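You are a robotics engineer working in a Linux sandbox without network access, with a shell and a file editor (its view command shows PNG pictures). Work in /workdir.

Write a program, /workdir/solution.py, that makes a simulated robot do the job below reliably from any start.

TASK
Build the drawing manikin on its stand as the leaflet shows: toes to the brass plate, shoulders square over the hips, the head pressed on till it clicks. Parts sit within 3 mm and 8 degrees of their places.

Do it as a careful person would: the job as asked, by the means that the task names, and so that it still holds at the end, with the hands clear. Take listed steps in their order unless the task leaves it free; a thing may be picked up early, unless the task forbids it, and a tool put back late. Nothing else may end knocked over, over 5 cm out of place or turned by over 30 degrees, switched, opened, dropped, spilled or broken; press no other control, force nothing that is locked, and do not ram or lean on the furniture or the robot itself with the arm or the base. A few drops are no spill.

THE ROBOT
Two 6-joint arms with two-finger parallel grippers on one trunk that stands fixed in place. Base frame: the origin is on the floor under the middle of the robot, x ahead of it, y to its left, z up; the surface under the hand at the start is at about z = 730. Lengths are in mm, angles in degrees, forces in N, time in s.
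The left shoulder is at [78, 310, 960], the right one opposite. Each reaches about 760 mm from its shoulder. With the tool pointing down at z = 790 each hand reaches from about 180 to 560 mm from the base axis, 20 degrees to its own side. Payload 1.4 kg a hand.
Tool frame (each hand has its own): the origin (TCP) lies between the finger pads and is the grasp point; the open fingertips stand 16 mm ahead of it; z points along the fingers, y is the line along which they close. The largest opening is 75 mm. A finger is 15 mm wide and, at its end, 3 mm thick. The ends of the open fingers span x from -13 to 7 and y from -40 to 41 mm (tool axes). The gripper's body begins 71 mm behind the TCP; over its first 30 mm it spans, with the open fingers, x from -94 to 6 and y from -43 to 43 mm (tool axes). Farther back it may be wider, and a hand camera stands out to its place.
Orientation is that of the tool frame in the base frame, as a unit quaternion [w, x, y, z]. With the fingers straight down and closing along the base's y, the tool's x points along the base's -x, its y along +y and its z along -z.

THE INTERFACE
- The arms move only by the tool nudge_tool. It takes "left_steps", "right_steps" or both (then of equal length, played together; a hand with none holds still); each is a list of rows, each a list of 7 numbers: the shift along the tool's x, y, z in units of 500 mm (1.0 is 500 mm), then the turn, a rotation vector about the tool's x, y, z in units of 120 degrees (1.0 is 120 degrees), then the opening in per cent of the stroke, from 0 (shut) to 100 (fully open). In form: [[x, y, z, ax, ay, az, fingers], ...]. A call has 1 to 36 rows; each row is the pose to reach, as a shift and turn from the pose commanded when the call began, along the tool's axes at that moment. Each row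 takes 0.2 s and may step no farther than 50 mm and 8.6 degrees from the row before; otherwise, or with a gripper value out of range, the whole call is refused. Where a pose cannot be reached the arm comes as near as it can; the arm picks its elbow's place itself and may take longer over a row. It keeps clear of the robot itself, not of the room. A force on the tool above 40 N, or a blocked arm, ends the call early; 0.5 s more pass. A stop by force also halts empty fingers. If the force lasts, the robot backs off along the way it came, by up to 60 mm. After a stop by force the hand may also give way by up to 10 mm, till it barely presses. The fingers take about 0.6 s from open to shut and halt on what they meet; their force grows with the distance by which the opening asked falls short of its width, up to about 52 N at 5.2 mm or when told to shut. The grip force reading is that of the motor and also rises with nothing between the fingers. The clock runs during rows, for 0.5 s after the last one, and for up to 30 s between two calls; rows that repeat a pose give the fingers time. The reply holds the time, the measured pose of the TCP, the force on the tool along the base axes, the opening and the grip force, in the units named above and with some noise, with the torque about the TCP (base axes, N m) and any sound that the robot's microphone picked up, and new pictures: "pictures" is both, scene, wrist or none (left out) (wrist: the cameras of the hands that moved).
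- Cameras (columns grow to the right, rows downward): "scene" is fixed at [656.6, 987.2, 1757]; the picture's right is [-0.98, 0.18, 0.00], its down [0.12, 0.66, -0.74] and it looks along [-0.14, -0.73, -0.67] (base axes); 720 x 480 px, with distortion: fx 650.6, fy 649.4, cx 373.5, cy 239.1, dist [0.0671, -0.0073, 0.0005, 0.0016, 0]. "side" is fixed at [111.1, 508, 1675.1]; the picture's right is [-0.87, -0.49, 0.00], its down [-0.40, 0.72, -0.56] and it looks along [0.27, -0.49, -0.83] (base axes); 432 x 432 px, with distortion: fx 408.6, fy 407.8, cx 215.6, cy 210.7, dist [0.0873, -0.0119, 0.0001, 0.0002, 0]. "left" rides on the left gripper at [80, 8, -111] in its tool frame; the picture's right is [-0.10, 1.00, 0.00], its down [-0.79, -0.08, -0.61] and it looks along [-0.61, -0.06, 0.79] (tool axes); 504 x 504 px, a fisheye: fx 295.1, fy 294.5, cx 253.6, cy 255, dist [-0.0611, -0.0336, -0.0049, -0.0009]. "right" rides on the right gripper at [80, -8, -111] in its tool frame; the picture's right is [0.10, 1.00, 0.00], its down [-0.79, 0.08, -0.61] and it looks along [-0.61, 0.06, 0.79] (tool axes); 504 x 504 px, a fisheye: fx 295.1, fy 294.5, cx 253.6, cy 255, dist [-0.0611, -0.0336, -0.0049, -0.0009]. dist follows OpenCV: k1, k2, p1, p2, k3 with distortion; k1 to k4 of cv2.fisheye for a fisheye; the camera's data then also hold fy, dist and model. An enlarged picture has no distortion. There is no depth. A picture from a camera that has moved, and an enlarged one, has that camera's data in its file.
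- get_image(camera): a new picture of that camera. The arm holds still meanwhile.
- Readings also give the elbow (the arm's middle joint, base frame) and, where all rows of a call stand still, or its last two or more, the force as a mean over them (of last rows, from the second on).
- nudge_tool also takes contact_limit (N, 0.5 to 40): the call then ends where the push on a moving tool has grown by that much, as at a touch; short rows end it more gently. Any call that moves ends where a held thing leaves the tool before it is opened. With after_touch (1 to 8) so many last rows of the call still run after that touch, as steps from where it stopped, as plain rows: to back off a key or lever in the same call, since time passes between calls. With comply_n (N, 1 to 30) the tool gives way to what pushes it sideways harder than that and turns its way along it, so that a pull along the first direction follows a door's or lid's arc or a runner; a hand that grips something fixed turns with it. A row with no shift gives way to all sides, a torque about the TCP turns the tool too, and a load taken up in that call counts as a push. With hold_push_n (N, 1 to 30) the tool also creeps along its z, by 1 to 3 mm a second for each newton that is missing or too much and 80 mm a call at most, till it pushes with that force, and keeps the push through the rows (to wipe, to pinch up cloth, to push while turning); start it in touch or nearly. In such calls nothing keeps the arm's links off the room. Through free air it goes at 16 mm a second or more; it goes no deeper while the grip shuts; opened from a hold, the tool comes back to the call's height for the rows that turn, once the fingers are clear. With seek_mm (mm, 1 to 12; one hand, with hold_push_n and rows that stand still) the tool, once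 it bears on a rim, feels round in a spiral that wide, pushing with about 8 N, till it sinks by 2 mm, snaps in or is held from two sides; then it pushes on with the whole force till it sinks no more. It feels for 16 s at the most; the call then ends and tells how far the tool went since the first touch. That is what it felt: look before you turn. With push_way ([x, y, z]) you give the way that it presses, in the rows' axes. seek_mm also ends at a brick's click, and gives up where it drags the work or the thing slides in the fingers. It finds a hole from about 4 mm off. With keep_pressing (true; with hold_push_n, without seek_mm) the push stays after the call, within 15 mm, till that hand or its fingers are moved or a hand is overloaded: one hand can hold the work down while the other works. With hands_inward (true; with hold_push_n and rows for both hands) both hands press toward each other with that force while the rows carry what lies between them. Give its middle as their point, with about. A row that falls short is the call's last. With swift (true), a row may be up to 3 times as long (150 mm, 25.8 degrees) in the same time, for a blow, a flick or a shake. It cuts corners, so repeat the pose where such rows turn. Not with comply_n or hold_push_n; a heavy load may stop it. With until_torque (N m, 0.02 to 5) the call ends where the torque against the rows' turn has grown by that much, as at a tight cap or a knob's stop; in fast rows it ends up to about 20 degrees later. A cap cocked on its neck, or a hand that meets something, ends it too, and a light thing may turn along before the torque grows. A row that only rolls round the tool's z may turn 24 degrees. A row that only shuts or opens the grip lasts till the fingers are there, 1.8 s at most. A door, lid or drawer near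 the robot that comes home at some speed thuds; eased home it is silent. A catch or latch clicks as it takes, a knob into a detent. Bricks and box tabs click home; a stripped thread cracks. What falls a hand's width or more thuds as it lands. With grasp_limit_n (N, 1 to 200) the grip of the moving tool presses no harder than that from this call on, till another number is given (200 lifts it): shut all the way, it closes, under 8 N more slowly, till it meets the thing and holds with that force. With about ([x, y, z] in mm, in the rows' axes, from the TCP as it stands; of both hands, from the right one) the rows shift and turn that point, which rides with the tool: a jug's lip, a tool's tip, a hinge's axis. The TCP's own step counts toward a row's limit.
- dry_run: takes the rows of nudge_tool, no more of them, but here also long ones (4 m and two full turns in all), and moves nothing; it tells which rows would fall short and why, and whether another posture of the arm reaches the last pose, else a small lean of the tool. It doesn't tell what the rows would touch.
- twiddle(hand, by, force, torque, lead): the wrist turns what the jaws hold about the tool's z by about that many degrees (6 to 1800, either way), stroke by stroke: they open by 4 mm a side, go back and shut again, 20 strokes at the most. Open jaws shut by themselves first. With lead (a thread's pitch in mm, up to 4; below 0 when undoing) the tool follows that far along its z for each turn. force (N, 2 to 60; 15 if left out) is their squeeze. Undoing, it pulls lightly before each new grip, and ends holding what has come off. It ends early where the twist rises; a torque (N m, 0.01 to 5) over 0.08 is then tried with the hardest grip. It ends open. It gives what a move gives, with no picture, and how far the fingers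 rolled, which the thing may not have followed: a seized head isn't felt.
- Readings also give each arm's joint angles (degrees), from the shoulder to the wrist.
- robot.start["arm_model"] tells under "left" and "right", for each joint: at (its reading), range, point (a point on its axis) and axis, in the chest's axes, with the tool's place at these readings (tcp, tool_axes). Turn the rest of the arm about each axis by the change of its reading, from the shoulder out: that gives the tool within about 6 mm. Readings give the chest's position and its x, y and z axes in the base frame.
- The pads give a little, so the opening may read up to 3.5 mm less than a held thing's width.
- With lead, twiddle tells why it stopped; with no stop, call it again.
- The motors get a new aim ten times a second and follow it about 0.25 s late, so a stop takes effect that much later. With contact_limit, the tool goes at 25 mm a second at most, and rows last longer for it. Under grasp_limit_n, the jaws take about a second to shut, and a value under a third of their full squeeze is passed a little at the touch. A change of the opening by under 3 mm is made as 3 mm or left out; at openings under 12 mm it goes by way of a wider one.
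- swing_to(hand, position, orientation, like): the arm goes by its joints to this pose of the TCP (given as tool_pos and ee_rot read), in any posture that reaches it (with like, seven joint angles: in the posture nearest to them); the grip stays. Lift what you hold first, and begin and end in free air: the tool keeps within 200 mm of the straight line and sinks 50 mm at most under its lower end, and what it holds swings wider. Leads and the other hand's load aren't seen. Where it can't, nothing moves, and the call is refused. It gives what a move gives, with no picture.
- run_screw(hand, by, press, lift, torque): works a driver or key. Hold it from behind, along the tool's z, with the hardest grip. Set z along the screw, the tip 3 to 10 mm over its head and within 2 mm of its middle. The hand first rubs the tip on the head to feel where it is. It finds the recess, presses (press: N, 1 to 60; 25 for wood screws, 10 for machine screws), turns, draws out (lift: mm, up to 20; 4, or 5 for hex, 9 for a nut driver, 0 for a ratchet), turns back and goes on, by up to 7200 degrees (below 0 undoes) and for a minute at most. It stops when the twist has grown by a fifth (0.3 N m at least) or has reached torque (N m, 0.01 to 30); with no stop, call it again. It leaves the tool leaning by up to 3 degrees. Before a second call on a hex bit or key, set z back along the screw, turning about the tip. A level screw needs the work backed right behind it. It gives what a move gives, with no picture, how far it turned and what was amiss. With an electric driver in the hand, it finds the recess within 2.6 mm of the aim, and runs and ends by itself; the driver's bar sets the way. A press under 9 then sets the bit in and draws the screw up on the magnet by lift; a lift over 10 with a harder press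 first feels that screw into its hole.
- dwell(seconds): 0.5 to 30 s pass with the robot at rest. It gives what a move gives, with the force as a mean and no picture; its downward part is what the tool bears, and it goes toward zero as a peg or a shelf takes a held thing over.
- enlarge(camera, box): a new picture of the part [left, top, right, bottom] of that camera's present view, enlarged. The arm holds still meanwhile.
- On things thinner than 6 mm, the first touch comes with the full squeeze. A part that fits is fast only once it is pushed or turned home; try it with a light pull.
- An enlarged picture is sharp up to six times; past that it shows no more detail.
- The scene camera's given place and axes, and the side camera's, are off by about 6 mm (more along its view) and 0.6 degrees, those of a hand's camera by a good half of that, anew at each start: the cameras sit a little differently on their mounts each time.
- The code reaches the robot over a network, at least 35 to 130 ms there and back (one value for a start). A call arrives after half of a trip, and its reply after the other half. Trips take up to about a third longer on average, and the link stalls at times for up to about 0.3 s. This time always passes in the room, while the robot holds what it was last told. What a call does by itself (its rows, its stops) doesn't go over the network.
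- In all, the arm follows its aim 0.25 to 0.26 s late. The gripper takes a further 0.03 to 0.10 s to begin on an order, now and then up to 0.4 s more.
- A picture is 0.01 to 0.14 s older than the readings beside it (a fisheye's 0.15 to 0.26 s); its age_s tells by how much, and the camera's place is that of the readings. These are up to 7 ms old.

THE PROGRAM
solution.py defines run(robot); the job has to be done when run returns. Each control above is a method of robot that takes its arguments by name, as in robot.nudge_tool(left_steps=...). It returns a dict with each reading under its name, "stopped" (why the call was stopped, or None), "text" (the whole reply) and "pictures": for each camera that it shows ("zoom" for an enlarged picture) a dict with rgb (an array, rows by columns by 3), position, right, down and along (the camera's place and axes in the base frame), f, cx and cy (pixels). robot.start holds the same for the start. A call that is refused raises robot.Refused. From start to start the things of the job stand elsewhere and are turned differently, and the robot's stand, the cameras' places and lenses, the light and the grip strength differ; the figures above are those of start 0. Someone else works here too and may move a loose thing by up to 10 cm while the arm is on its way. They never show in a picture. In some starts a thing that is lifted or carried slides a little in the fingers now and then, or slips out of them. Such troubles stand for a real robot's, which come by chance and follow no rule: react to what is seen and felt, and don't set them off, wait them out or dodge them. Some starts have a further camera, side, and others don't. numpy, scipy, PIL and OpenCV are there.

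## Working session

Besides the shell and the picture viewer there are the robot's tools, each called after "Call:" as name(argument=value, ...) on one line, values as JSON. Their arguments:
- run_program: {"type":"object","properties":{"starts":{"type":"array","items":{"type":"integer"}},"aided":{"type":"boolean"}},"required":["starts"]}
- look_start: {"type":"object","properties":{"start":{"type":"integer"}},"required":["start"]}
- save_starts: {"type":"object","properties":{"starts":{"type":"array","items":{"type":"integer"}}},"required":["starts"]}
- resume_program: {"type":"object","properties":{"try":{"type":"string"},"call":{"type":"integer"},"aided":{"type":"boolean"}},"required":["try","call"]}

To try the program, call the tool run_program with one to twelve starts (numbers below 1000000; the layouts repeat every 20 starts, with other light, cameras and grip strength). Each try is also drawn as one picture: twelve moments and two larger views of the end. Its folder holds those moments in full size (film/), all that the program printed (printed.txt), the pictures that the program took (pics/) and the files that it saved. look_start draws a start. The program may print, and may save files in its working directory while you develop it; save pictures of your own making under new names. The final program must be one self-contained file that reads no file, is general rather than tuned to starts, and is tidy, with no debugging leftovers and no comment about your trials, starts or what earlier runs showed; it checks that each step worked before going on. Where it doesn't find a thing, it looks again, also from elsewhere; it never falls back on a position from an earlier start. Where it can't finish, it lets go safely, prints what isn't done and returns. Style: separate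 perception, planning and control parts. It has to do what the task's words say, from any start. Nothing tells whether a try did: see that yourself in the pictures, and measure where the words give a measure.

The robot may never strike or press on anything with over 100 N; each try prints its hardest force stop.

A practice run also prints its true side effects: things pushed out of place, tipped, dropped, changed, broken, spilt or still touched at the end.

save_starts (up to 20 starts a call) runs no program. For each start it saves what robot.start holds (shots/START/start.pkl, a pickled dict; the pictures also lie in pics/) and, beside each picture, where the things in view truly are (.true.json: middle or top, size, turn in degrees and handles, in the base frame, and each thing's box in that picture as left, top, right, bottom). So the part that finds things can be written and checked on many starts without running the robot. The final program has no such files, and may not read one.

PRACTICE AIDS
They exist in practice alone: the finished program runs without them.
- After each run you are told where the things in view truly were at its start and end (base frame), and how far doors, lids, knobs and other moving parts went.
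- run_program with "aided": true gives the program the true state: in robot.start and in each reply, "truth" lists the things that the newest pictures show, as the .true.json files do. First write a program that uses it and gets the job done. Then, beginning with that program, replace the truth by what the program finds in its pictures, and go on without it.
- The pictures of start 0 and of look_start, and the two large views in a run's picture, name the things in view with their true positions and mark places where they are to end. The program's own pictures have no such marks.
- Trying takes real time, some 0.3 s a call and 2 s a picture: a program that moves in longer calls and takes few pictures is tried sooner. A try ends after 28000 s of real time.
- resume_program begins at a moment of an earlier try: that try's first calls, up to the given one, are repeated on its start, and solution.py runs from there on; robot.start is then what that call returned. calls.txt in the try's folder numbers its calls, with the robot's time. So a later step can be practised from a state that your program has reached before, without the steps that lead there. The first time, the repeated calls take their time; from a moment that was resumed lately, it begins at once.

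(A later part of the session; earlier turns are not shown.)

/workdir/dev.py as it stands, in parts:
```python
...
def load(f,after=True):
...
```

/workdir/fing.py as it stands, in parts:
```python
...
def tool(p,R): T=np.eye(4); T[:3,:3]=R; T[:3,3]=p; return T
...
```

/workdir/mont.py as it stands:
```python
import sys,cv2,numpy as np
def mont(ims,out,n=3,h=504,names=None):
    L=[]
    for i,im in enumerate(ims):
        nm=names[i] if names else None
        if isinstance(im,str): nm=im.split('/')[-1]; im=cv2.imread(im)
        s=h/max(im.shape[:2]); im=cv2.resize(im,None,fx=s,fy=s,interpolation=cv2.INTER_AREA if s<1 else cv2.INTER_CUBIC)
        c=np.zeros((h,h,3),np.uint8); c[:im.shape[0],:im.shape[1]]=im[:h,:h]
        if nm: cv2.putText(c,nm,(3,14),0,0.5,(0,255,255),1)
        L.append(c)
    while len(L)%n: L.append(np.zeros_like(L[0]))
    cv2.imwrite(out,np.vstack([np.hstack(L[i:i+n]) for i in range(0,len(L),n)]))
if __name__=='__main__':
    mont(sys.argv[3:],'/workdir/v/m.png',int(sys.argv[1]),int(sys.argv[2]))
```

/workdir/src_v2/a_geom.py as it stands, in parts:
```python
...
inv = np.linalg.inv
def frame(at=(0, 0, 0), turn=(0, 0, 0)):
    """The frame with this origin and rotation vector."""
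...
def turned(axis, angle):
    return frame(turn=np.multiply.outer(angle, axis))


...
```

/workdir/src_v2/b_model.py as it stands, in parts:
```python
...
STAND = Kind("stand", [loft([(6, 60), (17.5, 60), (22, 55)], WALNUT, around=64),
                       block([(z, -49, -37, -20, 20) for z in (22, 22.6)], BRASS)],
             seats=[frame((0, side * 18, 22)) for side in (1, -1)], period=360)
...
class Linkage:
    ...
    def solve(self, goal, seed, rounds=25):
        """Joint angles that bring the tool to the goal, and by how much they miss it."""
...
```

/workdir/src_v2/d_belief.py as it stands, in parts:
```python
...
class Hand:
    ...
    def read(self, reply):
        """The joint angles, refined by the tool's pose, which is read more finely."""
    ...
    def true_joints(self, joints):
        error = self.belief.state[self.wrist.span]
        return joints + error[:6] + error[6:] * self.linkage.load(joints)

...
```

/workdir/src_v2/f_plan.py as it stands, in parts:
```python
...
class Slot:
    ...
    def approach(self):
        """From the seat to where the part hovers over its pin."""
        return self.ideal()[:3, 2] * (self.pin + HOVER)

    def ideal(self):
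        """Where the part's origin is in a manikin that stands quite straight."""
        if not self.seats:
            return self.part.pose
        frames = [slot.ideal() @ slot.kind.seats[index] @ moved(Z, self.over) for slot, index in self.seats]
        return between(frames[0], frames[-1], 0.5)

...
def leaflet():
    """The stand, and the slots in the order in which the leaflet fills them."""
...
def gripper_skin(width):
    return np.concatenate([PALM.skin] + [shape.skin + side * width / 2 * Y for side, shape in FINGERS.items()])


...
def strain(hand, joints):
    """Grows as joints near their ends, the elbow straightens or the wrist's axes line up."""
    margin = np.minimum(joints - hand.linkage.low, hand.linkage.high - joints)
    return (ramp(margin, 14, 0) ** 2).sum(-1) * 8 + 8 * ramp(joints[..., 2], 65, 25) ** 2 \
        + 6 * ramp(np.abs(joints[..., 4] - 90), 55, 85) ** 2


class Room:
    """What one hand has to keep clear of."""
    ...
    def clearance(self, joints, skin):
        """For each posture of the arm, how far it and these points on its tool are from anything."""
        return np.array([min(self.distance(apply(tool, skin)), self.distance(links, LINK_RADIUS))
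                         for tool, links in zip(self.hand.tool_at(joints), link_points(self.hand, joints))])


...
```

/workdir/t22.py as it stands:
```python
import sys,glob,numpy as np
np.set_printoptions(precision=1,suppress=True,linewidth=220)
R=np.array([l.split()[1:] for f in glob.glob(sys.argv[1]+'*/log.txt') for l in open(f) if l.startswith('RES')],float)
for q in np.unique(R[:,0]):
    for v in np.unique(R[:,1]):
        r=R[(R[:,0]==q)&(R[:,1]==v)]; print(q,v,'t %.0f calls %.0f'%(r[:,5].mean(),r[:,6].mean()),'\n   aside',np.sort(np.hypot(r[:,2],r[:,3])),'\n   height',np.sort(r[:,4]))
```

```bash
cd /workdir && python3 t22.py runs/025
```

```text
48.0 0.0 t 48 calls 17 
   aside [0.1 0.1 0.3 0.3 0.5 0.5 0.6 0.7 0.8 0.9 1.2 1.4 1.4 1.5 1.7 1.7 1.9 3. ] 
   height [-4.4 -3.9 -3.7 -2.8 -2.3 -1.8 -1.1 -0.7 -0.7 -0.5 -0.2 -0.2 -0.1  0.2  1.7  2.   4.5  8.3]
48.0 1.0 t 70 calls 16 
   aside [0.1 0.2 0.2 0.2 0.3 0.3 0.5 0.5 0.5 0.6 0.7 0.8 0.9 1.1 1.6 1.9 3.  3. ] 
   height [-3.5 -3.3 -1.1 -0.9 -0.7 -0.5 -0.3 -0.3 -0.3  0.1  0.2  0.4  0.4  0.4  1.9  3.   3.8  4.7]
48.0 2.0 t 64 calls 14 
   aside [0.2 0.2 0.2 0.2 0.2 0.2 0.3 0.3 0.3 0.4 0.7 0.7 0.8 0.9 1.2 1.9 2.  2.7] 
   height [-3.4 -0.4 -0.3 -0.   0.1  0.2  0.3  0.5  0.6  0.8  1.1  1.5  2.   2.2  2.6  2.8  3.2  3.5]
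62.0 0.0 t 79 calls 18 
   aside [0.1 0.1 0.1 0.1 0.2 0.2 0.2 0.2 0.3 0.3 0.4 0.4 0.4 0.6 0.7 0.8 1.2 2.1] 
   height [-2.7 -1.9 -0.7 -0.6 -0.5 -0.3 -0.3 -0.3 -0.2 -0.1 -0.1 -0.  -0.   0.1  0.1  0.2  0.2  0.4]
62.0 1.0 t 87 calls 18 
   aside [0.1 0.2 0.2 0.2 0.2 0.3 0.3 0.3 0.3 0.3 0.4 0.5 0.5 0.6 0.6 0.7 1.1 2. ] 
   height [-0.9 -0.8 -0.5 -0.3 -0.2 -0.1 -0.1 -0.1 -0.   0.   0.   0.1  0.1  0.1  0.1  0.1  0.3  0.6]
62.0 2.0 t 71 calls 15 
   aside [0.1 0.1 0.1 0.2 0.3 0.3 0.4 0.4 0.4 0.4 0.5 0.5 0.5 0.6 0.6 0.6 0.9 1.3] 
   height [-1.4 -1.2 -0.7 -0.5 -0.5 -0.5 -0.4 -0.3 -0.3 -0.1 -0.  -0.   0.1  0.1  0.3  0.5  0.6  0.9]
```

```bash
cd /workdir && for s in 11 18 13; do echo "#### $s"; cat runs/020_start$s/printed.txt | cut -c1-150; grep -v "      fit" runs/020_start$s/log.txt | grep -B7 -A9 -m1 "STOPPED.*left the tool" | cut -c1-230; done
```

```text
#### 11
right shin: no hand can take the shin to its place
left hand: the left hand does not go onto its pin
left hand: the left hand does not go onto its pin
left hand: the left hand does not go onto its pin
left hand: the right arm was stopped: stopped in row 30 (right hand): the held thing left the tool; the commanded pose is now the measured one
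left hand: no hand is to be seen
Stopped: the left hand could not be put on.
  creep t=5135.3 c=1501 [-0.47  3.03 -5.4 ]
  measure_at t=5136.0 c=1504 left hand [ 0.12  1.06 21.62  0.2   0.14 -0.91] gap 7.6 m 0.96 lean [ 3.7 -2.9 -1.5] own [ 0.3  0.1 -0.2  0.  -0.2 -5.3] ([522.0, -96.0, 1160.0], -90.0, 33)
  creep t=5176.6 c=1511 [-0.67  2.3  -7.18]
  measure_at t=5177.5 c=1514 left hand [ 0.87  0.9  23.55  0.19 -0.36 -1.2 ] gap 9.5 m 0.93 lean [ 3.6 -2.5 -1.3] own [ 0.2 -0.  -0.2 -0.1 -0.5 -5.5] ([523.0, -97.0, 1162.0], -90.0, 33)
  creep t=5218.2 c=1521 [-0.46  3.05 -9.43]
  measure_at t=5219.7 c=1525 left hand [ 0.62  1.98 25.96  0.31 -0.74 -1.08] gap 12.0 m 0.97 lean [ 3.6 -2.7 -1.4] own [ 0.2 -0.1 -0.2 -0.  -0.7 -5.5] ([522.0, -98.0, 1164.0], -91.0, 33)
  measure_at t=5222.4 c=1529 left hand [ 1.91  0.02 18.7   0.13 -0.18 -0.77] gap 4.7 m 0.98 lean [ 3.8 -2.6 -1.3] own [ 0.4  0.  -0.1  0.2 -0.9 -6.1] ([524.0, -95.0, 1157.0], -90.0, 33)
   STOPPED 5255.8 stopped in row 30 (right hand): the held thing left the tool; the commanded pose is now the measured one 0.0 ['heard: thud']
  !creep Trouble the right arm was stopped: stopped in row 30 (right hand): the held thing left the tool; the commanded pose is now the measured one
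  !engage Trouble the right arm was stopped: stopped in row 30 (right hand): the held thing left the tool; the commanded pose is now the measured one
  !mount Trouble the right arm was stopped: stopped in row 30 (right hand): the held thing left the tool; the commanded pose is now the measured one
  recover t=5269.1 c=1540
  identify t=5275.2 c=1545 [461. -49. 772.] upper arm:0.46 hand:0.43 forearm:0.41 14
  identify t=5281.7 c=1550 [449. -50. 761.] hand:0.38 hand:0.37 waist:0.36 14
  identify t=5297.6 c=1559 [454. -61. 761.] hand:0.41 forearm:0.35 hand:0.34 14
  identify t=5306.0 c=1564 [455. -49. 761.] hand:0.42 upper arm:0.39 head:0.37 14
  identify t=5314.8 c=1569 [446. -67. 761.] hand:0.39 waist:0.31 forearm:0.31 14
#### 18
right hand: the right hand does not go onto its pin
right hand: the right hand does not go onto its pin
right hand: the right hand does not go onto its pin
right hand: the left arm was stopped: stopped in row 1 (left hand): the held thing left the tool; the commanded pose is now the measured one
right hand: no hand can take the hand to its place
Stopped: the right hand could not be put on.
  !mount Trouble the right hand does not go onto its pin
  recover t=5238.5 c=1478
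  bring t=5244.6 c=1481 (-22, 53) 0.2 [ 7.  9. 73. 33. 62. 20.] watch (60, 63)
  measure_at t=5245.4 c=1484 right hand [-5.09 -5.46 37.15  2.55 -1.4   0.81] gap 23.1 m 0.97 lean [ 2.9  2.  -2.3] own [-0.2  0.1  0.1 -0.1 -0.6  0.8] ([517.0, 142.0, 1176.0], -88.0, 30)
  measure_at t=5248.5 c=1488 right hand [ 1.23  2.96 18.76 -0.09  0.17  0.53] gap 4.8 m 0.99 lean [ 2.9  1.5 -2.1] own [-0.1  0.1  0.2 -0.2 -0.8  0.9] ([524.0, 140.0, 1156.0], -88.0, 33)
  creep t=5289.1 c=1495 [-1.86 -5.65 -4.74]
  measure_at t=5289.8 c=1498 right hand [ 1.21  0.29 21.97  0.02  0.05  0.96] gap 8.0 m 0.94 lean [ 3.6  2.1 -2.3] own [ 0.5 -0.1 -0.  -0.  -0.4  1.5] ([524.0, 139.0, 1159.0], -88.0, 33)
   STOPPED 5343.1 stopped in row 1 (left hand): the held thing left the tool; the commanded pose is now the measured one 0.0 ['heard: thud']
  !creep Trouble the left arm was stopped: stopped in row 1 (left hand): the held thing left the tool; the commanded pose is now the measured one
  !engage Trouble the left arm was stopped: stopped in row 1 (left hand): the held thing left the tool; the commanded pose is now the measured one
  !mount Trouble the left arm was stopped: stopped in row 1 (left hand): the held thing left the tool; the commanded pose is now the measured one
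  recover t=5356.4 c=1513
  !fetch Trouble no hand can take the hand to its place
  !fill Trouble the right hand could not be put on
#### 13
hips: the left arm was stopped: stopped in row 8 (left hand): the held thing left the tool; the commanded pose is now the measured one
waist: the waist is not where it was
head: the right arm was stopped: stopped in row 5 (right hand): the arm was blocked; the commanded pose is now the measured one
head: the manikin is pushed aside
head: the manikin is pushed aside
head: the manikin is pushed aside
head: the head does not go onto its pin
Stopped: the head could not be put on.
  lower t=1104.8 c=331
  measure_at t=1106.7 c=334 left thigh [ 0.07  0.17  0.58  0.34 -0.13  0.  ] gap -13.4 m 0.88 lean [ 0.1  0.1 -0.3] own [ 0.1  0.2  0.2  0.3 -0.1  0. ] ([520.0, 3.0, 896.0], -30.0, 0)
  let_go t=1106.7 c=334 IDEAL left thigh [('left th', [0.2, 0.2, 0.2, 0.3, 0.1, -1.0])]
  mount t=1106.7 c=334
  fill t=1117.8 c=337 ===== left thigh real 754 cpu 54 None
  creep t=1255.8 c=365 [0.07 0.1  0.07]
  take_hold t=1259.5 c=367 left width 60.7 63 37.0
   STOPPED 1262.3 stopped in row 8 (left hand): the held thing left the tool; the commanded pose is now the measured one 14.7 []
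  !pick Trouble the left arm was stopped: stopped in row 8 (left hand): the held thing left the tool; the commanded pose is now the measured one
  !fetch Trouble the left arm was stopped: stopped in row 8 (left hand): the held thing left the tool; the commanded pose is now the measured one
  recover t=1265.8 c=371
  bring t=1276.5 c=374 (1, 50) 11.9 [ 38.  29.  76.  29. 119.  26.] watch (74, 50)
  measure_at t=1278.0 c=378 hips [ 5.6  -2.72 14.85 -1.58 -2.42 15.92] gap 0.9 m 0.91 lean [ 3.6 -0.9  0.1] own [  1.8   0.5 -40.1   0.2   0.3   4.3] ([527.0, 16.0, 978.0], -88.0, 3)
  measure_at t=1282.5 c=382 hips [  3.39   0.02  16.35   0.1    0.12 -13.34] gap 2.3 m 0.93 lean [0.  0.6 0.1] own [  1.6   0.6 -39.9   0.1  -0.    3.5] ([523.0, 21.0, 980.0], -103.0, 1)
  measure_at t=1286.2 c=386 hips [-0.27 -0.01 18.57  0.05  0.53  0.17] gap 4.6 m 0.96 lean [-0.   1.   0.1] own [  1.4   0.6 -39.9   0.2   0.3   4.1] ([520.0, 21.0, 982.0], -90.0, 1)
  creep t=1403.0 c=406 [-0.19 -0.02 -0.37]
  measure_at t=1403.8 c=409 hips [ 0.01 -0.26 11.06  0.48  1.12  0.21] gap -2.9 m 0.91 lean [-0.5  1.1  0.1] own [  1.1   0.6 -39.8   0.2   0.3   6.4] ([521.0, 20.0, 974.0], -87.0, 1)
```

```bash
cd /workdir && for s in 9 12; do echo "#### $s"; grep -v "      fit" runs/020_start$s/log.txt | grep -B2 -A6 -m1 "no hand can" | cut -c1-430; done; echo; grep -v "      fit" runs/020_start7/log.txt | grep -B9 -A2 -m1 "cannot set" | cut -c1-230
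```

```text
#### 9
  identify t=12.8 c=20 [460. -94. 784.] upper arm:0.76 hand:0.50 hand:0.49 15
  survey t=42.7 c=34 [] board 741.9 [('waist', 373, 173, 0), ('hand', 453, 269, 2), ('upper arm', 456, 139, 0), ('forearm', 455, 204, 0), ('thigh', 555, 204, 0), ('hips', 549, 282, 1), ('shin', 557, 139, 173), ('stand', 522, 25, 1), ('head', 379, -128, 0), ('shin', 560, -89, 1), ('hand', 462, -221, 1), ('chest', 563, -259, 1), ('forearm', 461, -156, 0), ('thigh', 561, -152, 0), ('upper arm', 460, -91, 0)]
  !fetch Trouble no hand can take the shin to its place
  recover t=59.6 c=36
  creep t=111.6 c=50 [ 0.15 -0.07 -0.56]
  take_hold t=116.0 c=52 right width 20.4 22 35.3
  pick t=118.5 c=54 (15, 50) off [-0.48  0.02 -1.52] inhand [-0.37  0.22  0.37  0.12  0.69 -0.47] m 0.97 ([543.0, -95.0, 832.0], -90.0, 0)
  fetch t=118.5 c=54
  bring t=128.3 c=57 (14, 51) 0.7 [ 40.  43.  87.   5. 107.  14.] watch (-89, 50)
#### 12
  identify t=13.0 c=19 [451. -92. 766.] upper arm:0.76 hand:0.50 hand:0.49 15
  survey t=41.8 c=33 [] board 742.6 [('waist', 366, 166, 0), ('forearm', 449, 196, 0), ('hips', 551, 272, 0), ('upper arm', 449, 131, 0), ('hand', 453, 267, 1), ('thigh', 549, 194, 0), ('shin', 547, 130, 172), ('shin', 549, 130, 0), ('stand', 511, 16, -1), ('head', 363, -132, 0), ('hand', 443, -228, -1), ('chest', 543, -269, -1), ('forearm', 444, -163, 0), ('thigh', 544, -162, 0), ('upper arm', 445, -98, 0)]
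  !fetch Trouble no hand can take the shin to its place
  recover t=59.3 c=35
  creep t=147.6 c=55 [ 0.35  0.24 -0.42]
  take_hold t=151.6 c=57 left width 20.4 22 39.9
  pick t=153.9 c=59 (-15, 50) off [-1.26 -0.51  0.19] inhand [-1.62 -0.02  0.28 -0.78  0.51  0.82] m 0.94 ([543.0, 137.0, 830.0], -90.0, 1)
  fetch t=153.9 c=59
  bring t=163.7 c=62 (-14, 50) 0.5 [ 34.  31. 106.  -8. 103.  11.] watch (89, 49)

  lower t=5644.7 c=1498
  measure_at t=5646.7 c=1501 right hand [ 0.08  0.07  0.31 -1.24  0.03  0.49] gap -13.7 m 0.99 lean [ 1.1  3.3 -1.8] own [ 0.1  0.1  0.1 -1.2  0.   0.5] ([520.0, 128.0, 1141.0], -90.0, 34)
  let_go t=5646.7 c=1501 IDEAL right hand [('hips', [1.0, -0.1, -0.3, -0.3, -0.6, -0.9]), ('chest', [1.0, 0.2, 0.2, 0.0, -0.3, 0.3]), ('right h', [1.3, 3.8, 0.4, -4.3, 0.3, 0.5])]
  mount t=5646.7 c=1501
  fill t=5658.1 c=1504 ===== right hand real 3900 cpu 142 None
  creep t=5676.8 c=1514 [0.89 0.56 0.69]
  take_hold t=5680.8 c=1516 right width 19.4 21 38.6
  pick t=5683.2 c=1518 (0, 50) off [-0.5   0.16 -0.11] inhand [ 1.06  0.67 -0.09  0.95 -3.62  2.11] m 1.0 ([457.0, -224.0, 805.0], -90.0, 1)
  fetch t=5683.2 c=1518
  !bring Trouble the right hand cannot set the hand down as it holds it
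  !mount Trouble the right hand cannot set the hand down as it holds it
  recover t=5686.4 c=1520
```

```bash
cd /workdir && cat > t23.py <<'EOF'
exec(open('dev.py').read())
for run,idx in (('runs/020_start7',13),('runs/020_start14',7)):
    f=sorted(glob.glob(run+'/d/*.pkl'),key=lambda f:int(f.split('/')[-1][:-4]))[-1]
    W,V,_=load(f); stand,slots=leaflet(); stand.part=[p for p in W.parts if p.kind is STAND][0]
    slot=slots[idx]; hand=[h for h in W.hands if h.held][0]; part=hand.held
    spins=np.arange(0,360,part.kind.period or 15); grasps=turned(Z,spins)@inv(part.pose)@hand.tool.pose
    j,miss=hand.solve(slot.ideal()@grasps,hand.home); l,short=hand.solve(frame(slot.approach())@slot.ideal()@grasps,j)
    room=Room(W,hand,without=[part])
    for i in np.argsort(miss)[:4]: print(run,slot.name,spins[i],j[i],miss[i],l[i],short[i],strain(hand,j[i]),strain(hand,l[i]),[room.clearance(j[i:i+1],gripper_skin(hand.width+w)) for w in (13,23)])
    print(hand.belief.state[hand.wrist.span], hand.true_joints(j[i])-j[i])
EOF
OMP_NUM_THREADS=1 python3 t23.py; cat t15.py; grep -n "identify" runs/020_start12/log.txt | head -20;  grep -n -B1 "identify" runs/020_start9/log.txt | head -24
```

```text
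runs/020_start7 left hand 0 [20.58 25.66 46.37 59.27 87.87 38.44] 2.358776746474279e-13 [18.19 36.12 19.22 76.07 86.   36.94] 7.766762086004894e-06 1.7362921938822464 8.174240556317443 [array([16.58]), array([20.87])]
runs/020_start7 left hand 180 [   3.74   46.64   25.73   84.71   18.41 -116.58] 259.7172008726791 [   4.81   56.38    5.75   90.93   15.88 -116.58] 252.50228197271352 20.691350441137878 29.183291982912372 [array([37.67]), array([37.86])]
[ 1.74  0.17 -0.58 -3.11  0.85 -1.42  0.    0.03  0.07  0.32  0.42  0.  ] [ 1.74  0.41 -0.29 -2.95  1.02 -1.42]
runs/020_start14 head 330 [ 38.66  36.75  43.66  51.1  108.36  17.63] 2.350061309793048e-13 [ 38.65  43.59  23.34  64.21 108.33  17.51] 6.444167614002374 2.2775807368512435 8.0 [array([21.08]), array([25.59])]
runs/020_start14 head 0 [31.81 34.48 47.82 47.66 79.51 -5.54] 2.608147996359359e-13 [31.81 47.36 15.19 67.29 79.52 -5.5 ] 1.3984755866281364 1.4761755673441685 8.026653645504485 [array([21.59]), array([26.12])]
runs/020_start14 head 345 [35.28 33.22 50.05 45.95 94.04  5.88] 2.8019375497873577e-13 [35.28 44.04 21.59 63.72 94.04  5.88] 1.822253542371473e-07 1.1173313634595223 8.0 [array([21.28]), array([25.8])]
runs/020_start14 head 15 [ 28.67  41.84  34.22  57.8   65.68 -17.89] 3.630431657472965e-13 [ 28.67  53.83   3.49  75.87  65.73 -17.6 ] 14.415684377435444 4.735745927577349 14.528037515905028 [array([21.32]), array([25.85])]
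[-0.01  2.26 -2.18 -1.87 -0.39 -2.06  0.   -0.1   0.18  0.37 -0.29  0.  ] [-0.01  1.44 -1.35 -1.53 -0.42 -2.06]
exec(open('dev.py').read())
_f=Belief.fit; LOG=[]
def ff(self,v,w,*a): r=_f(self,v,w,*a); LOG.append((w[0].kind.name,round(heading(w[0].pose)),round(r[w[0]],2))); return r
Belief.fit=ff
_g=Search.guesses
def gg(s,*a): global G; G=_g(s,*a); return G
Search.guesses=gg
for f in sorted(glob.glob(sys.argv[1])):
    W,V,w=load(f,False); v=V[0]
    if v.lens.fisheye is not None: continue
    p=w[0]; px=v.lens.project(apply(inv(v.camera.pose)@p.pose,p.shape.middle)); W.forget(p); LOG.clear()
    k,x,y=min(PLACES,key=lambda q:norm(origin(p.pose)[:2]-q[1:]))
    if len(sys.argv)>2 and k.name not in sys.argv[2].split(','): continue
    r=recognise(W,v,[STAND] if p.kind is STAND else PARTS,px)
    print(f[9:-4],k.name,'->',r and r[0].name,'|',' '.join(f'{n}@{y}:{g[0]:.2f}+{m}' for (n,y,m),g in zip(LOG,G)))
5:  identify t=3.8 c=3 [385. 151. 747.] waist:0.77 head:0.62 hand:0.43 1
7:  identify t=3.8 c=4 [470. 182. 762.] forearm:0.68 hand:0.67 hand:0.66 2
9:  identify t=3.8 c=5 [575. 260. 762.] hips:0.58 hips:0.52 upper arm:0.33 3
11:  identify t=3.8 c=6 [474. 115. 781.] upper arm:0.81 forearm:0.44 hand:0.38 4
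13:  identify t=3.8 c=7 [469. 250. 755.] hand:0.53 forearm:0.50 hand:0.47 5
15:  identify t=3.8 c=8 [583. 181. 798.] thigh:0.76 head:0.42 hips:0.42 6
17:  identify t=3.8 c=9 [581. 113. 783.] shin:0.68 shin:0.59 thigh:0.47 7
19:  identify t=3.8 c=10 [556. 116. 755.] shin:0.51 forearm:0.36 upper arm:0.33 8
22:  identify t=13.0 c=13 [509.  20. 759.] stand:0.80 stand:0.68 9
24:  identify t=13.0 c=14 [ 364. -129.  762.] head:0.72 waist:0.53 hand:0.45 10
26:  identify t=13.0 c=15 [ 445. -223.  756.] hand:0.78 hand:0.77 forearm:0.51 11
28:  identify t=13.0 c=16 [ 545. -262.  789.] chest:0.72 chest:0.49 hips:0.33 12
30:  identify t=13.0 c=17 [ 447. -158.  755.] forearm:0.72 hand:0.70 hand:0.68 13
32:  identify t=13.0 c=18 [ 549. -156.  798.] thigh:0.79 waist:0.47 shin:0.44 14
34:  identify t=13.0 c=19 [451. -92. 766.] upper arm:0.76 hand:0.50 hand:0.49 15
81:  identify t=371.8 c=125 [540. -95. 790.] shin:0.87 shin:0.73 forearm:0.47 15
4-      fit 4 t=3.9 waist:1.00
5:  identify t=3.9 c=3 [388. 160. 747.] waist:0.79 head:0.61 hand:0.43 1
6-      fit 5 t=3.9 hand:1.00
7:  identify t=3.9 c=4 [476. 257. 763.] hand:0.75 hand:0.72 forearm:0.50 2
8-      fit 6 t=3.9 upper arm:0.97
9:  identify t=3.9 c=5 [476. 122. 782.] upper arm:0.81 hand:0.48 hand:0.47 3
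10-      fit 7 t=3.9 forearm:0.89
11:  identify t=3.9 c=6 [475. 190. 757.] forearm:0.73 hand:0.63 hand:0.55 4
12:  identify t=3.9 c=7 [ 478. -129.  781.] upper arm:0.37 shin:0.35 thigh:0.30 4
13-      fit 8 t=3.9 thigh:0.87
14:  identify t=3.9 c=8 [589. 187. 800.] thigh:0.76 waist:0.48 head:0.42 5
15-      fit 9 t=3.9 hips:0.98
16:  identify t=3.9 c=9 [584. 267. 762.] hips:0.56 hips:0.51 upper arm:0.30 6
17-      fit 10 t=3.9 shin:0.91
18:  identify t=3.9 c=10 [582. 119. 785.] shin:0.71 shin:0.59 thigh:0.48 7
--
20-      fit 12 t=12.8 stand:0.85
21:  identify t=12.8 c=13 [516.  19. 759.] stand:0.79 stand:0.69 8
22-      fit 13 t=12.8 head:0.96
23:  identify t=12.8 c=14 [ 376. -131.  765.] head:0.77 waist:0.48 hand:0.42 9
24-      fit 14 t=12.8 shin:0.96
25:  identify t=12.8 c=15 [552. -94. 787.] shin:0.86 shin:0.71 forearm:0.49 10
26-      fit 15 t=12.8 hand:1.00
27:  identify t=12.8 c=16 [ 458. -225.  759.] hand:0.81 hand:0.76 forearm:0.50 11
```

```bash
cd /workdir && wc -l src/* && cat src/a_geom.py src/b_model.py
```

```text
   94 src/a_geom.py
  210 src/b_model.py
  213 src/c_vision.py
  286 src/d_belief.py
  129 src/e_world.py
  290 src/f_plan.py
  153 src/g_arm.py
  307 src/h_job.py
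 1682 total
import itertools

import cv2
import numpy as np
from scipy.spatial import cKDTree
from scipy.spatial.transform import Rotation

# ======================================================================================
# Geometry. Frames are 4x4 matrices, or stacks of them; lengths in mm, angles in degrees.
# ======================================================================================

RAD = np.pi / 180
X, Y, Z = np.eye(3)
inv = np.linalg.inv


def frame(at=(0, 0, 0), turn=(0, 0, 0)):
    """The frame with this origin and rotation vector."""
    at, turn = np.broadcast_arrays(np.asarray(at, float), np.asarray(turn, float))
    T = np.zeros(at.shape[:-1] + (4, 4))
    T[..., :3, :3] = Rotation.from_rotvec(turn.reshape(-1, 3) * RAD).as_matrix().reshape(at.shape + (3,))
    T[..., :3, 3] = at
    T[..., 3, 3] = 1
    return T


def turned(axis, angle):
    return frame(turn=np.multiply.outer(angle, axis))


def moved(axis, length):
    return frame(np.multiply.outer(length, axis))


def twist(T):
    """Shift and rotation vector of a frame."""
    turn = Rotation.from_matrix(T[..., :3, :3].reshape(-1, 3, 3)).as_rotvec(degrees=True)
    return np.concatenate([T[..., :3, 3], turn.reshape(T.shape[:-2] + (3,))], -1)


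def apply(T, points):
    return np.asarray(points, float) @ T[:3, :3].T + T[:3, 3]


def origin(T):
    return T[..., :3, 3]


def norm(v):
    return np.linalg.norm(v, axis=-1)


def unit(v):
    return v / np.maximum(norm(v), 1e-9)[..., None]


def ramp(x, low, high):
    """0 at low, 1 at high."""
    return np.clip((x - low) / (high - low), 0, 1)


def adjoint(T):
    """Carries a small motion given in frame T into the frame that T is given in."""
    R = T[:3, :3]
    A = np.zeros((6, 6))
    A[:3, :3] = A[3:, 3:] = R
    A[:3, 3:] = np.cross(origin(T), R.T).T * RAD
    return A


def difference(T, goal):
    """Shift and turn, along the base axes, from a frame to a goal."""
    return np.concatenate([origin(goal) - origin(T), twist(goal @ inv(T))[..., 3:]], -1)


def between(T, goal, shares):
    steps = np.multiply.outer(shares, difference(T, goal))
    out = frame(turn=steps[..., 3:]) @ T
    out[..., :3, 3] = origin(T) + steps[..., :3]
    return out


def heading(T):
    return np.arctan2(T[..., 1, 0], T[..., 0, 0]) / RAD


def tilt(T):
    return np.arccos(np.clip(T[..., 2, 2], -1, 1)) / RAD


def wrap(angle, period=360):
    return (angle + period / 2) % period - period / 2


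# ======================================================================================
# Models: the shapes of the manikin's parts and of the gripper, and the arm's kinematics.
# ======================================================================================

WOOD, STEEL, WALNUT, BRASS, DARK = range(5)


class Shape:
    """A solid made of lofts, each a stack of closed rings of one material."""

    def __init__(self, *lofts, spacing=3.5):
        points, edges, sides, normals, centres, materials, skin = [], [], [], [], [], [], []
        self.cells = []
        first_point = first_face = 0
        for rings, material in lofts:
            count, around = rings.shape[:2]
            ends = [np.broadcast_to(ring.mean(0), (1, around, 3)) for ring in (rings[0], rings[-1])]
            capped = np.concatenate([ends[0], rings, ends[1]])
            a, d = capped[:-1], capped[1:]
            b, c = np.roll(a, -1, 1), np.roll(d, -1, 1)
            normal = unit(np.cross(c - a, d - b)).reshape(-1, 3)
            centre = ((a + b + c + d) / 4).reshape(-1, 3)
            point = np.arange(count * around).reshape(count, around)
            face = np.arange((count + 1) * around).reshape(count + 1, around)
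            edge = np.c_[np.r_[point.ravel(), point[:-1].ravel()],
                         np.r_[np.roll(point, -1, 1).ravel(), point[1:].ravel()]]
            side = np.c_[np.r_[face[:-1].ravel(), np.roll(face[1:-1], 1, 1).ravel()],
                         np.r_[face[1:].ravel(), face[1:-1].ravel()]]
            convex = ((centre[side[:, 1]] - centre[side[:, 0]])
                      * (normal[side[:, 1]] - normal[side[:, 0]])).sum(1) > -1e-9
            points.append(rings.reshape(-1, 3))
            edges.append(edge[convex] + first_point)
            sides.append(side[convex] + first_face)
            normals.append(normal)
            centres.append(centre)
            materials.append(np.full(convex.sum(), material))
            skin.append(capped)
            self.cells += [(first_point + i * around, first_point + (i + 2) * around, material)
                           for i in range(count - 1)]
            first_point += point.size
            first_face += face.size
        self.points, self.edges, self.sides, self.normals, self.centres, self.materials = map(
            np.concatenate, (points, edges, sides, normals, centres, materials))
        self.middle = (self.points.max(0) + self.points.min(0)) / 2
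        self.skin = np.concatenate([covering(rings, spacing) for rings in skin])


def covering(rings, spacing):
    """Points about evenly spread over a loft."""
    def filled(rows):
        longest = norm(np.diff(rows, axis=0)).max(1)
        return np.concatenate([np.linspace(a, b, int(length / spacing * 2) + 1, endpoint=False)
                               for a, b, length in zip(rows, rows[1:], longest)])

    rings = filled(rings).swapaxes(0, 1)
    points = filled(np.r_[rings, rings[:1]]).reshape(-1, 3)
    return points[np.unique(np.round(points / spacing), axis=0, return_index=True)[1]]


def loft(profile, material=WOOD, square=2.0, at=np.eye(4), around=28):
    """Rings from rows (z, radius) or (z, half depth, half width); square is the superellipse's power."""
    profile = np.asarray(profile, float)
    angle = (np.arange(around) + 0.5) * 2 * np.pi / around
    x, y = (np.sign(f) * np.abs(f) ** (2 / np.reshape(square, (-1, 1))) for f in (np.cos(angle), np.sin(angle)))
    rings = np.stack([profile[:, 1:2] * x, profile[:, -1:] * y, profile[:, :1] * np.ones(around)], -1)
    return apply(at, rings), material


def ball(centre, radius, low, high, at=np.eye(4)):
    """The slice of a sphere between two heights."""
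    angle = np.linspace(*np.arcsin(np.clip((np.array([low, high]) - centre) / radius, -0.995, 0.995)), 8)
    return loft(np.c_[centre + radius * np.sin(angle), radius * np.cos(angle)], at=at)


def pin(seat, length=14):
    return loft([(0, 3), (length - 1.2, 3), (length, 1.8)], STEEL, at=seat, around=16)


def block(sections, material=DARK):
    """Rectangular rings from rows (z, least x, most x, least y, most y)."""
    return np.array([[(x0, y0, z), (x1, y0, z), (x1, y1, z), (x0, y1, z)]
                     for z, x0, x1, y0, y1 in sections], float), material


class Kind:
    """A kind of part. Its origin is the mouth of its socket, z runs up the socket and x to its back.

    seats: where the next parts' origins come to lie. pin: how far the pins stand out from them.
    period: the turn about z after which it looks the same (0 if round).
    grips: rows (height, how far beyond the TCP its axis lies, width, yaws of the hand or None for any).
    """

    def __init__(self, name, lofts, seats=(), pin_length=14, period=0, grips=()):
        self.name, self.seats, self.pin, self.period, self.grips = name, seats, pin_length, period, grips
        self.shape = Shape(*lofts, *(pin(seat, pin_length) for seat in seats if pin_length))


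SHOULDERS = [frame((0, side * 39, 52), (-side * 30, 0, 0)) for side in (1, -1)]
STAND = Kind("stand", [loft([(6, 60), (17.5, 60), (22, 55)], WALNUT, around=64),
                       block([(z, -49, -37, -20, 20) for z in (22, 22.6)], BRASS)],
             seats=[frame((0, side * 18, 22)) for side in (1, -1)], period=360)
SHIN = Kind("shin", [loft([(0, 9), (15.8, 8.9), (22, 7.1), (34.8, 8.2), (57.8, 11.05), (70, 9.65)]),
                     ball(78, 10, 70, 86),
                     loft([(6.2, 3, 6), (7, 4.75, 7.75), (8.7, 5.5, 8.5), (29.4, 5.5, 8.5), (31.1, 4.75, 7.75),
                           (31.9, 3, 6)], square=5, at=frame((0, 0, 5.5), (0, -90, 0)))],
            seats=[moved(Z, 86)], period=360, grips=[(58, 2, 22, None), (58, 8, 22, None)])
THIGH = Kind("thigh", [loft([(0, 9.4), (30, 12.3), (51.6, 13.4), (62, 11.3)]), ball(68.85, 11.6, 62, 78)],
             seats=[moved(Z, 78)], grips=[(49, 2, 27, None), (49, 8, 27, None)])
HIPS = Kind("hips", [loft([(0, 16.75, 27.9), (3, 18.95, 31.3), (14.1, 19, 31.2), (29.9, 16.5, 27.2), (36, 14.1, 23.1)],
                          square=2.6, around=40)],
            seats=[moved(Z, 36)], pin_length=34, period=180,
            grips=[(17, 4, 63, (0, 180)), (17, 4, 38, (90, -90))])
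WAIST = Kind("waist", [loft([(0, 13.1), (4.4, 15.2), (9, 15.9), (13.6, 15.2), (18, 13.1)])],
             seats=[moved(Z, 18)], pin_length=0, grips=[(13, 8, 32, None)])
CHEST = Kind("chest", [loft([(0, 15, 23.7), (26.5, 19.35, 30.05), (47.7, 20.45, 31.9), (58.9, 18, 27.9),
                             (63.9, 11.1, 16.8)], square=2.6, around=40),
                       loft([(63.9, 7.3), (72, 7.3)]),
                       *(ball(0, 11, -11, 8, at=shoulder) for shoulder in SHOULDERS)],
             seats=[shoulder @ moved(Z, 8) for shoulder in SHOULDERS] + [moved(Z, 72)], period=180,
             grips=[(85.5, 7, 6, None)])
HEAD = Kind("head", [loft([(0, 6.9), (4, 10.4), (16.2, 14.45), (29.5, 16), (36.7, 13.6), (41.4, 9.2), (44, 2.9)])],
            grips=[(30, 6, 32, None)])
UPPER_ARM = Kind("upper arm", [loft([(0, 8.55), (16.8, 9.7), (42.3, 8.05)]), ball(49, 7.9, 42.3, 55)],
                 seats=[moved(Z, 55)], grips=[(32, 4, 19, None)])
FOREARM = Kind("forearm", [loft([(0, 7.66), (14, 8.28), (42, 5.94)])],
               seats=[moved(Z, 42)], grips=[(29, 4, 15, None)])
HAND = Kind("hand", [loft([(0, 6.09), (4.8, 7), (15.85, 6.7)]),
                     loft([(13.85, 2.75, 6.31), (22.2, 5.12, 10.42), (34.16, 5, 10.1), (44, 3.17, 5.61)])],
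            period=180, grips=[(33, 4, 10, (90, -90)), (33, 4, 21, (0, 180))])
PARTS = [SHIN, THIGH, HIPS, WAIST, CHEST, HEAD, UPPER_ARM, FOREARM, HAND]

# The gripper, in the tool's frame. Rows of the finger: z, least x, most x, thickness.
FINGER_ROWS = [(-66, -91.5, 6, 24), (-50, -63.1, 5.9, 23.5), (-35, -43.4, 5.3, 17.9), (-20, -32.3, 6, 10.7),
               (-6, -23.4, 5.5, 6.6), (6, -14.7, 6.2, 4.3), (13, -8.1, 6.8, 2.5), (15.7, -5.7, 4, 2.4)]
FINGERS = {side: Shape(block([(z, x0, x1, *sorted((side * 0.4, side * thick))) for z, x0, x1, thick in FINGER_ROWS]),
                       spacing=5) for side in (1, -1)}
PALM = Shape(block([(z, -94, 6, -45, 45) for z in (-92, -64)]),
             loft([(-160, 31), (-92, 31)], DARK, at=moved(X, -44), around=12),
             block([(z, -14, 66, -9, 9) for z in (-117, -105)]),
             block([(z, 66, 96, -22, 22) for z in (-127, -97)]), spacing=10)
STROKE, EMPTY = 75.0, 1.5  # the fingers' widest opening, and that under which they hold nothing


class Linkage:
    """The six joints of one arm. Every method also takes stacks of joint angles or frames."""

    MOVING = [0, 1, 3, 4, 5, 6]

    def __init__(self, start, side):
        model = start["arm_model"][side]
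        chest = frame(start["chest position"])
        chest[:3, :3] = Rotation.from_matrix(np.transpose(start["chest axes"])).as_matrix()
        self.zero, limits, points, axes = (np.array(model[key], float)[self.MOVING]
                                           for key in ("at", "range", "point", "axis"))
        self.low, self.high = limits.T
        self.points, self.axes = apply(chest, points), unit(axes @ chest[:3, :3].T)
        self.screws = np.zeros((6, 4, 4))
        self.screws[:, :3, :3] = np.cross(np.eye(3), self.axes[:, None])
        self.screws[:, :3, 3] = np.cross(self.points, self.axes)
        tool = frame(model["tcp"])
        tool[:3, :3] = Rotation.from_matrix(np.transpose(model["tool_axes"])).as_matrix()
        self.tool = chest @ tool

    def chain(self, joints):
        """The tool's frame, and a point on and the direction of each joint's axis."""
        T = np.broadcast_to(np.eye(4), joints.shape[:-1] + (4, 4))
        points, axes = [], []
        for i, screw in enumerate(self.screws):
            points.append(T[..., :3, :3] @ self.points[i] + origin(T))
            axes.append(T[..., :3, :3] @ self.axes[i])
            angle = (joints[..., i] - self.zero[i])[..., None, None] * RAD
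            T = T @ (np.eye(4) + np.sin(angle) * screw + (1 - np.cos(angle)) * (screw @ screw))
        return T @ self.tool, np.stack(points, -2), np.stack(axes, -2)

    def pose(self, joints):
        return self.chain(joints)[0]

    def jacobian(self, joints, point=(0, 0, 0)):
        """How a point of the tool shifts and turns, along the base axes, per degree of each joint."""
        T, points, axes = self.chain(joints)
        arm = origin(T @ frame(point))[..., None, :] - points
        return np.concatenate([np.cross(axes, arm) * RAD, axes], -1).swapaxes(-1, -2)

    def load(self, joints):
        """Roughly the torque (N m) that the arm's own weight puts on each joint."""
        T, points, axes = self.chain(joints)
        masses = np.array([0, 0.45, 0.5, 0.4, 0.35, 0.7])
        centres = points.copy()
        centres[..., 1:3, :] = (points[..., 1:3, :] + points[..., 2:4, :]) / 2
        centres[..., 5, :] = origin(T @ frame((-44, 0, -100)))
        carried = np.triu(np.ones((6, 6))) * masses
        moments = carried @ centres - carried.sum(1)[:, None] * points
        return (np.cross(moments, -9.81e-3 * Z) * axes).sum(-1)

    def solve(self, goal, seed, rounds=25):
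        """Joint angles that bring the tool to the goal, and by how much they miss it."""
        joints = np.array(np.broadcast_to(seed, goal.shape[:-2] + (6,)))
        weight = np.array([1, 1, 1, 4, 4, 4])
        for _ in range(rounds):
            error = difference(self.pose(joints), goal) * weight
            if np.abs(error).max() < 2e-3:
                break
            J = self.jacobian(joints) * weight[:, None]
            Jt = J.swapaxes(-1, -2)
            step = np.linalg.solve(Jt @ J + 0.02 * np.eye(6), Jt @ error[..., None])[..., 0]
            step /= np.maximum(np.abs(step).max(-1, keepdims=True) / 20, 1)
            joints = np.clip(joints + step, self.low, self.high)
        return joints, norm(error)
```

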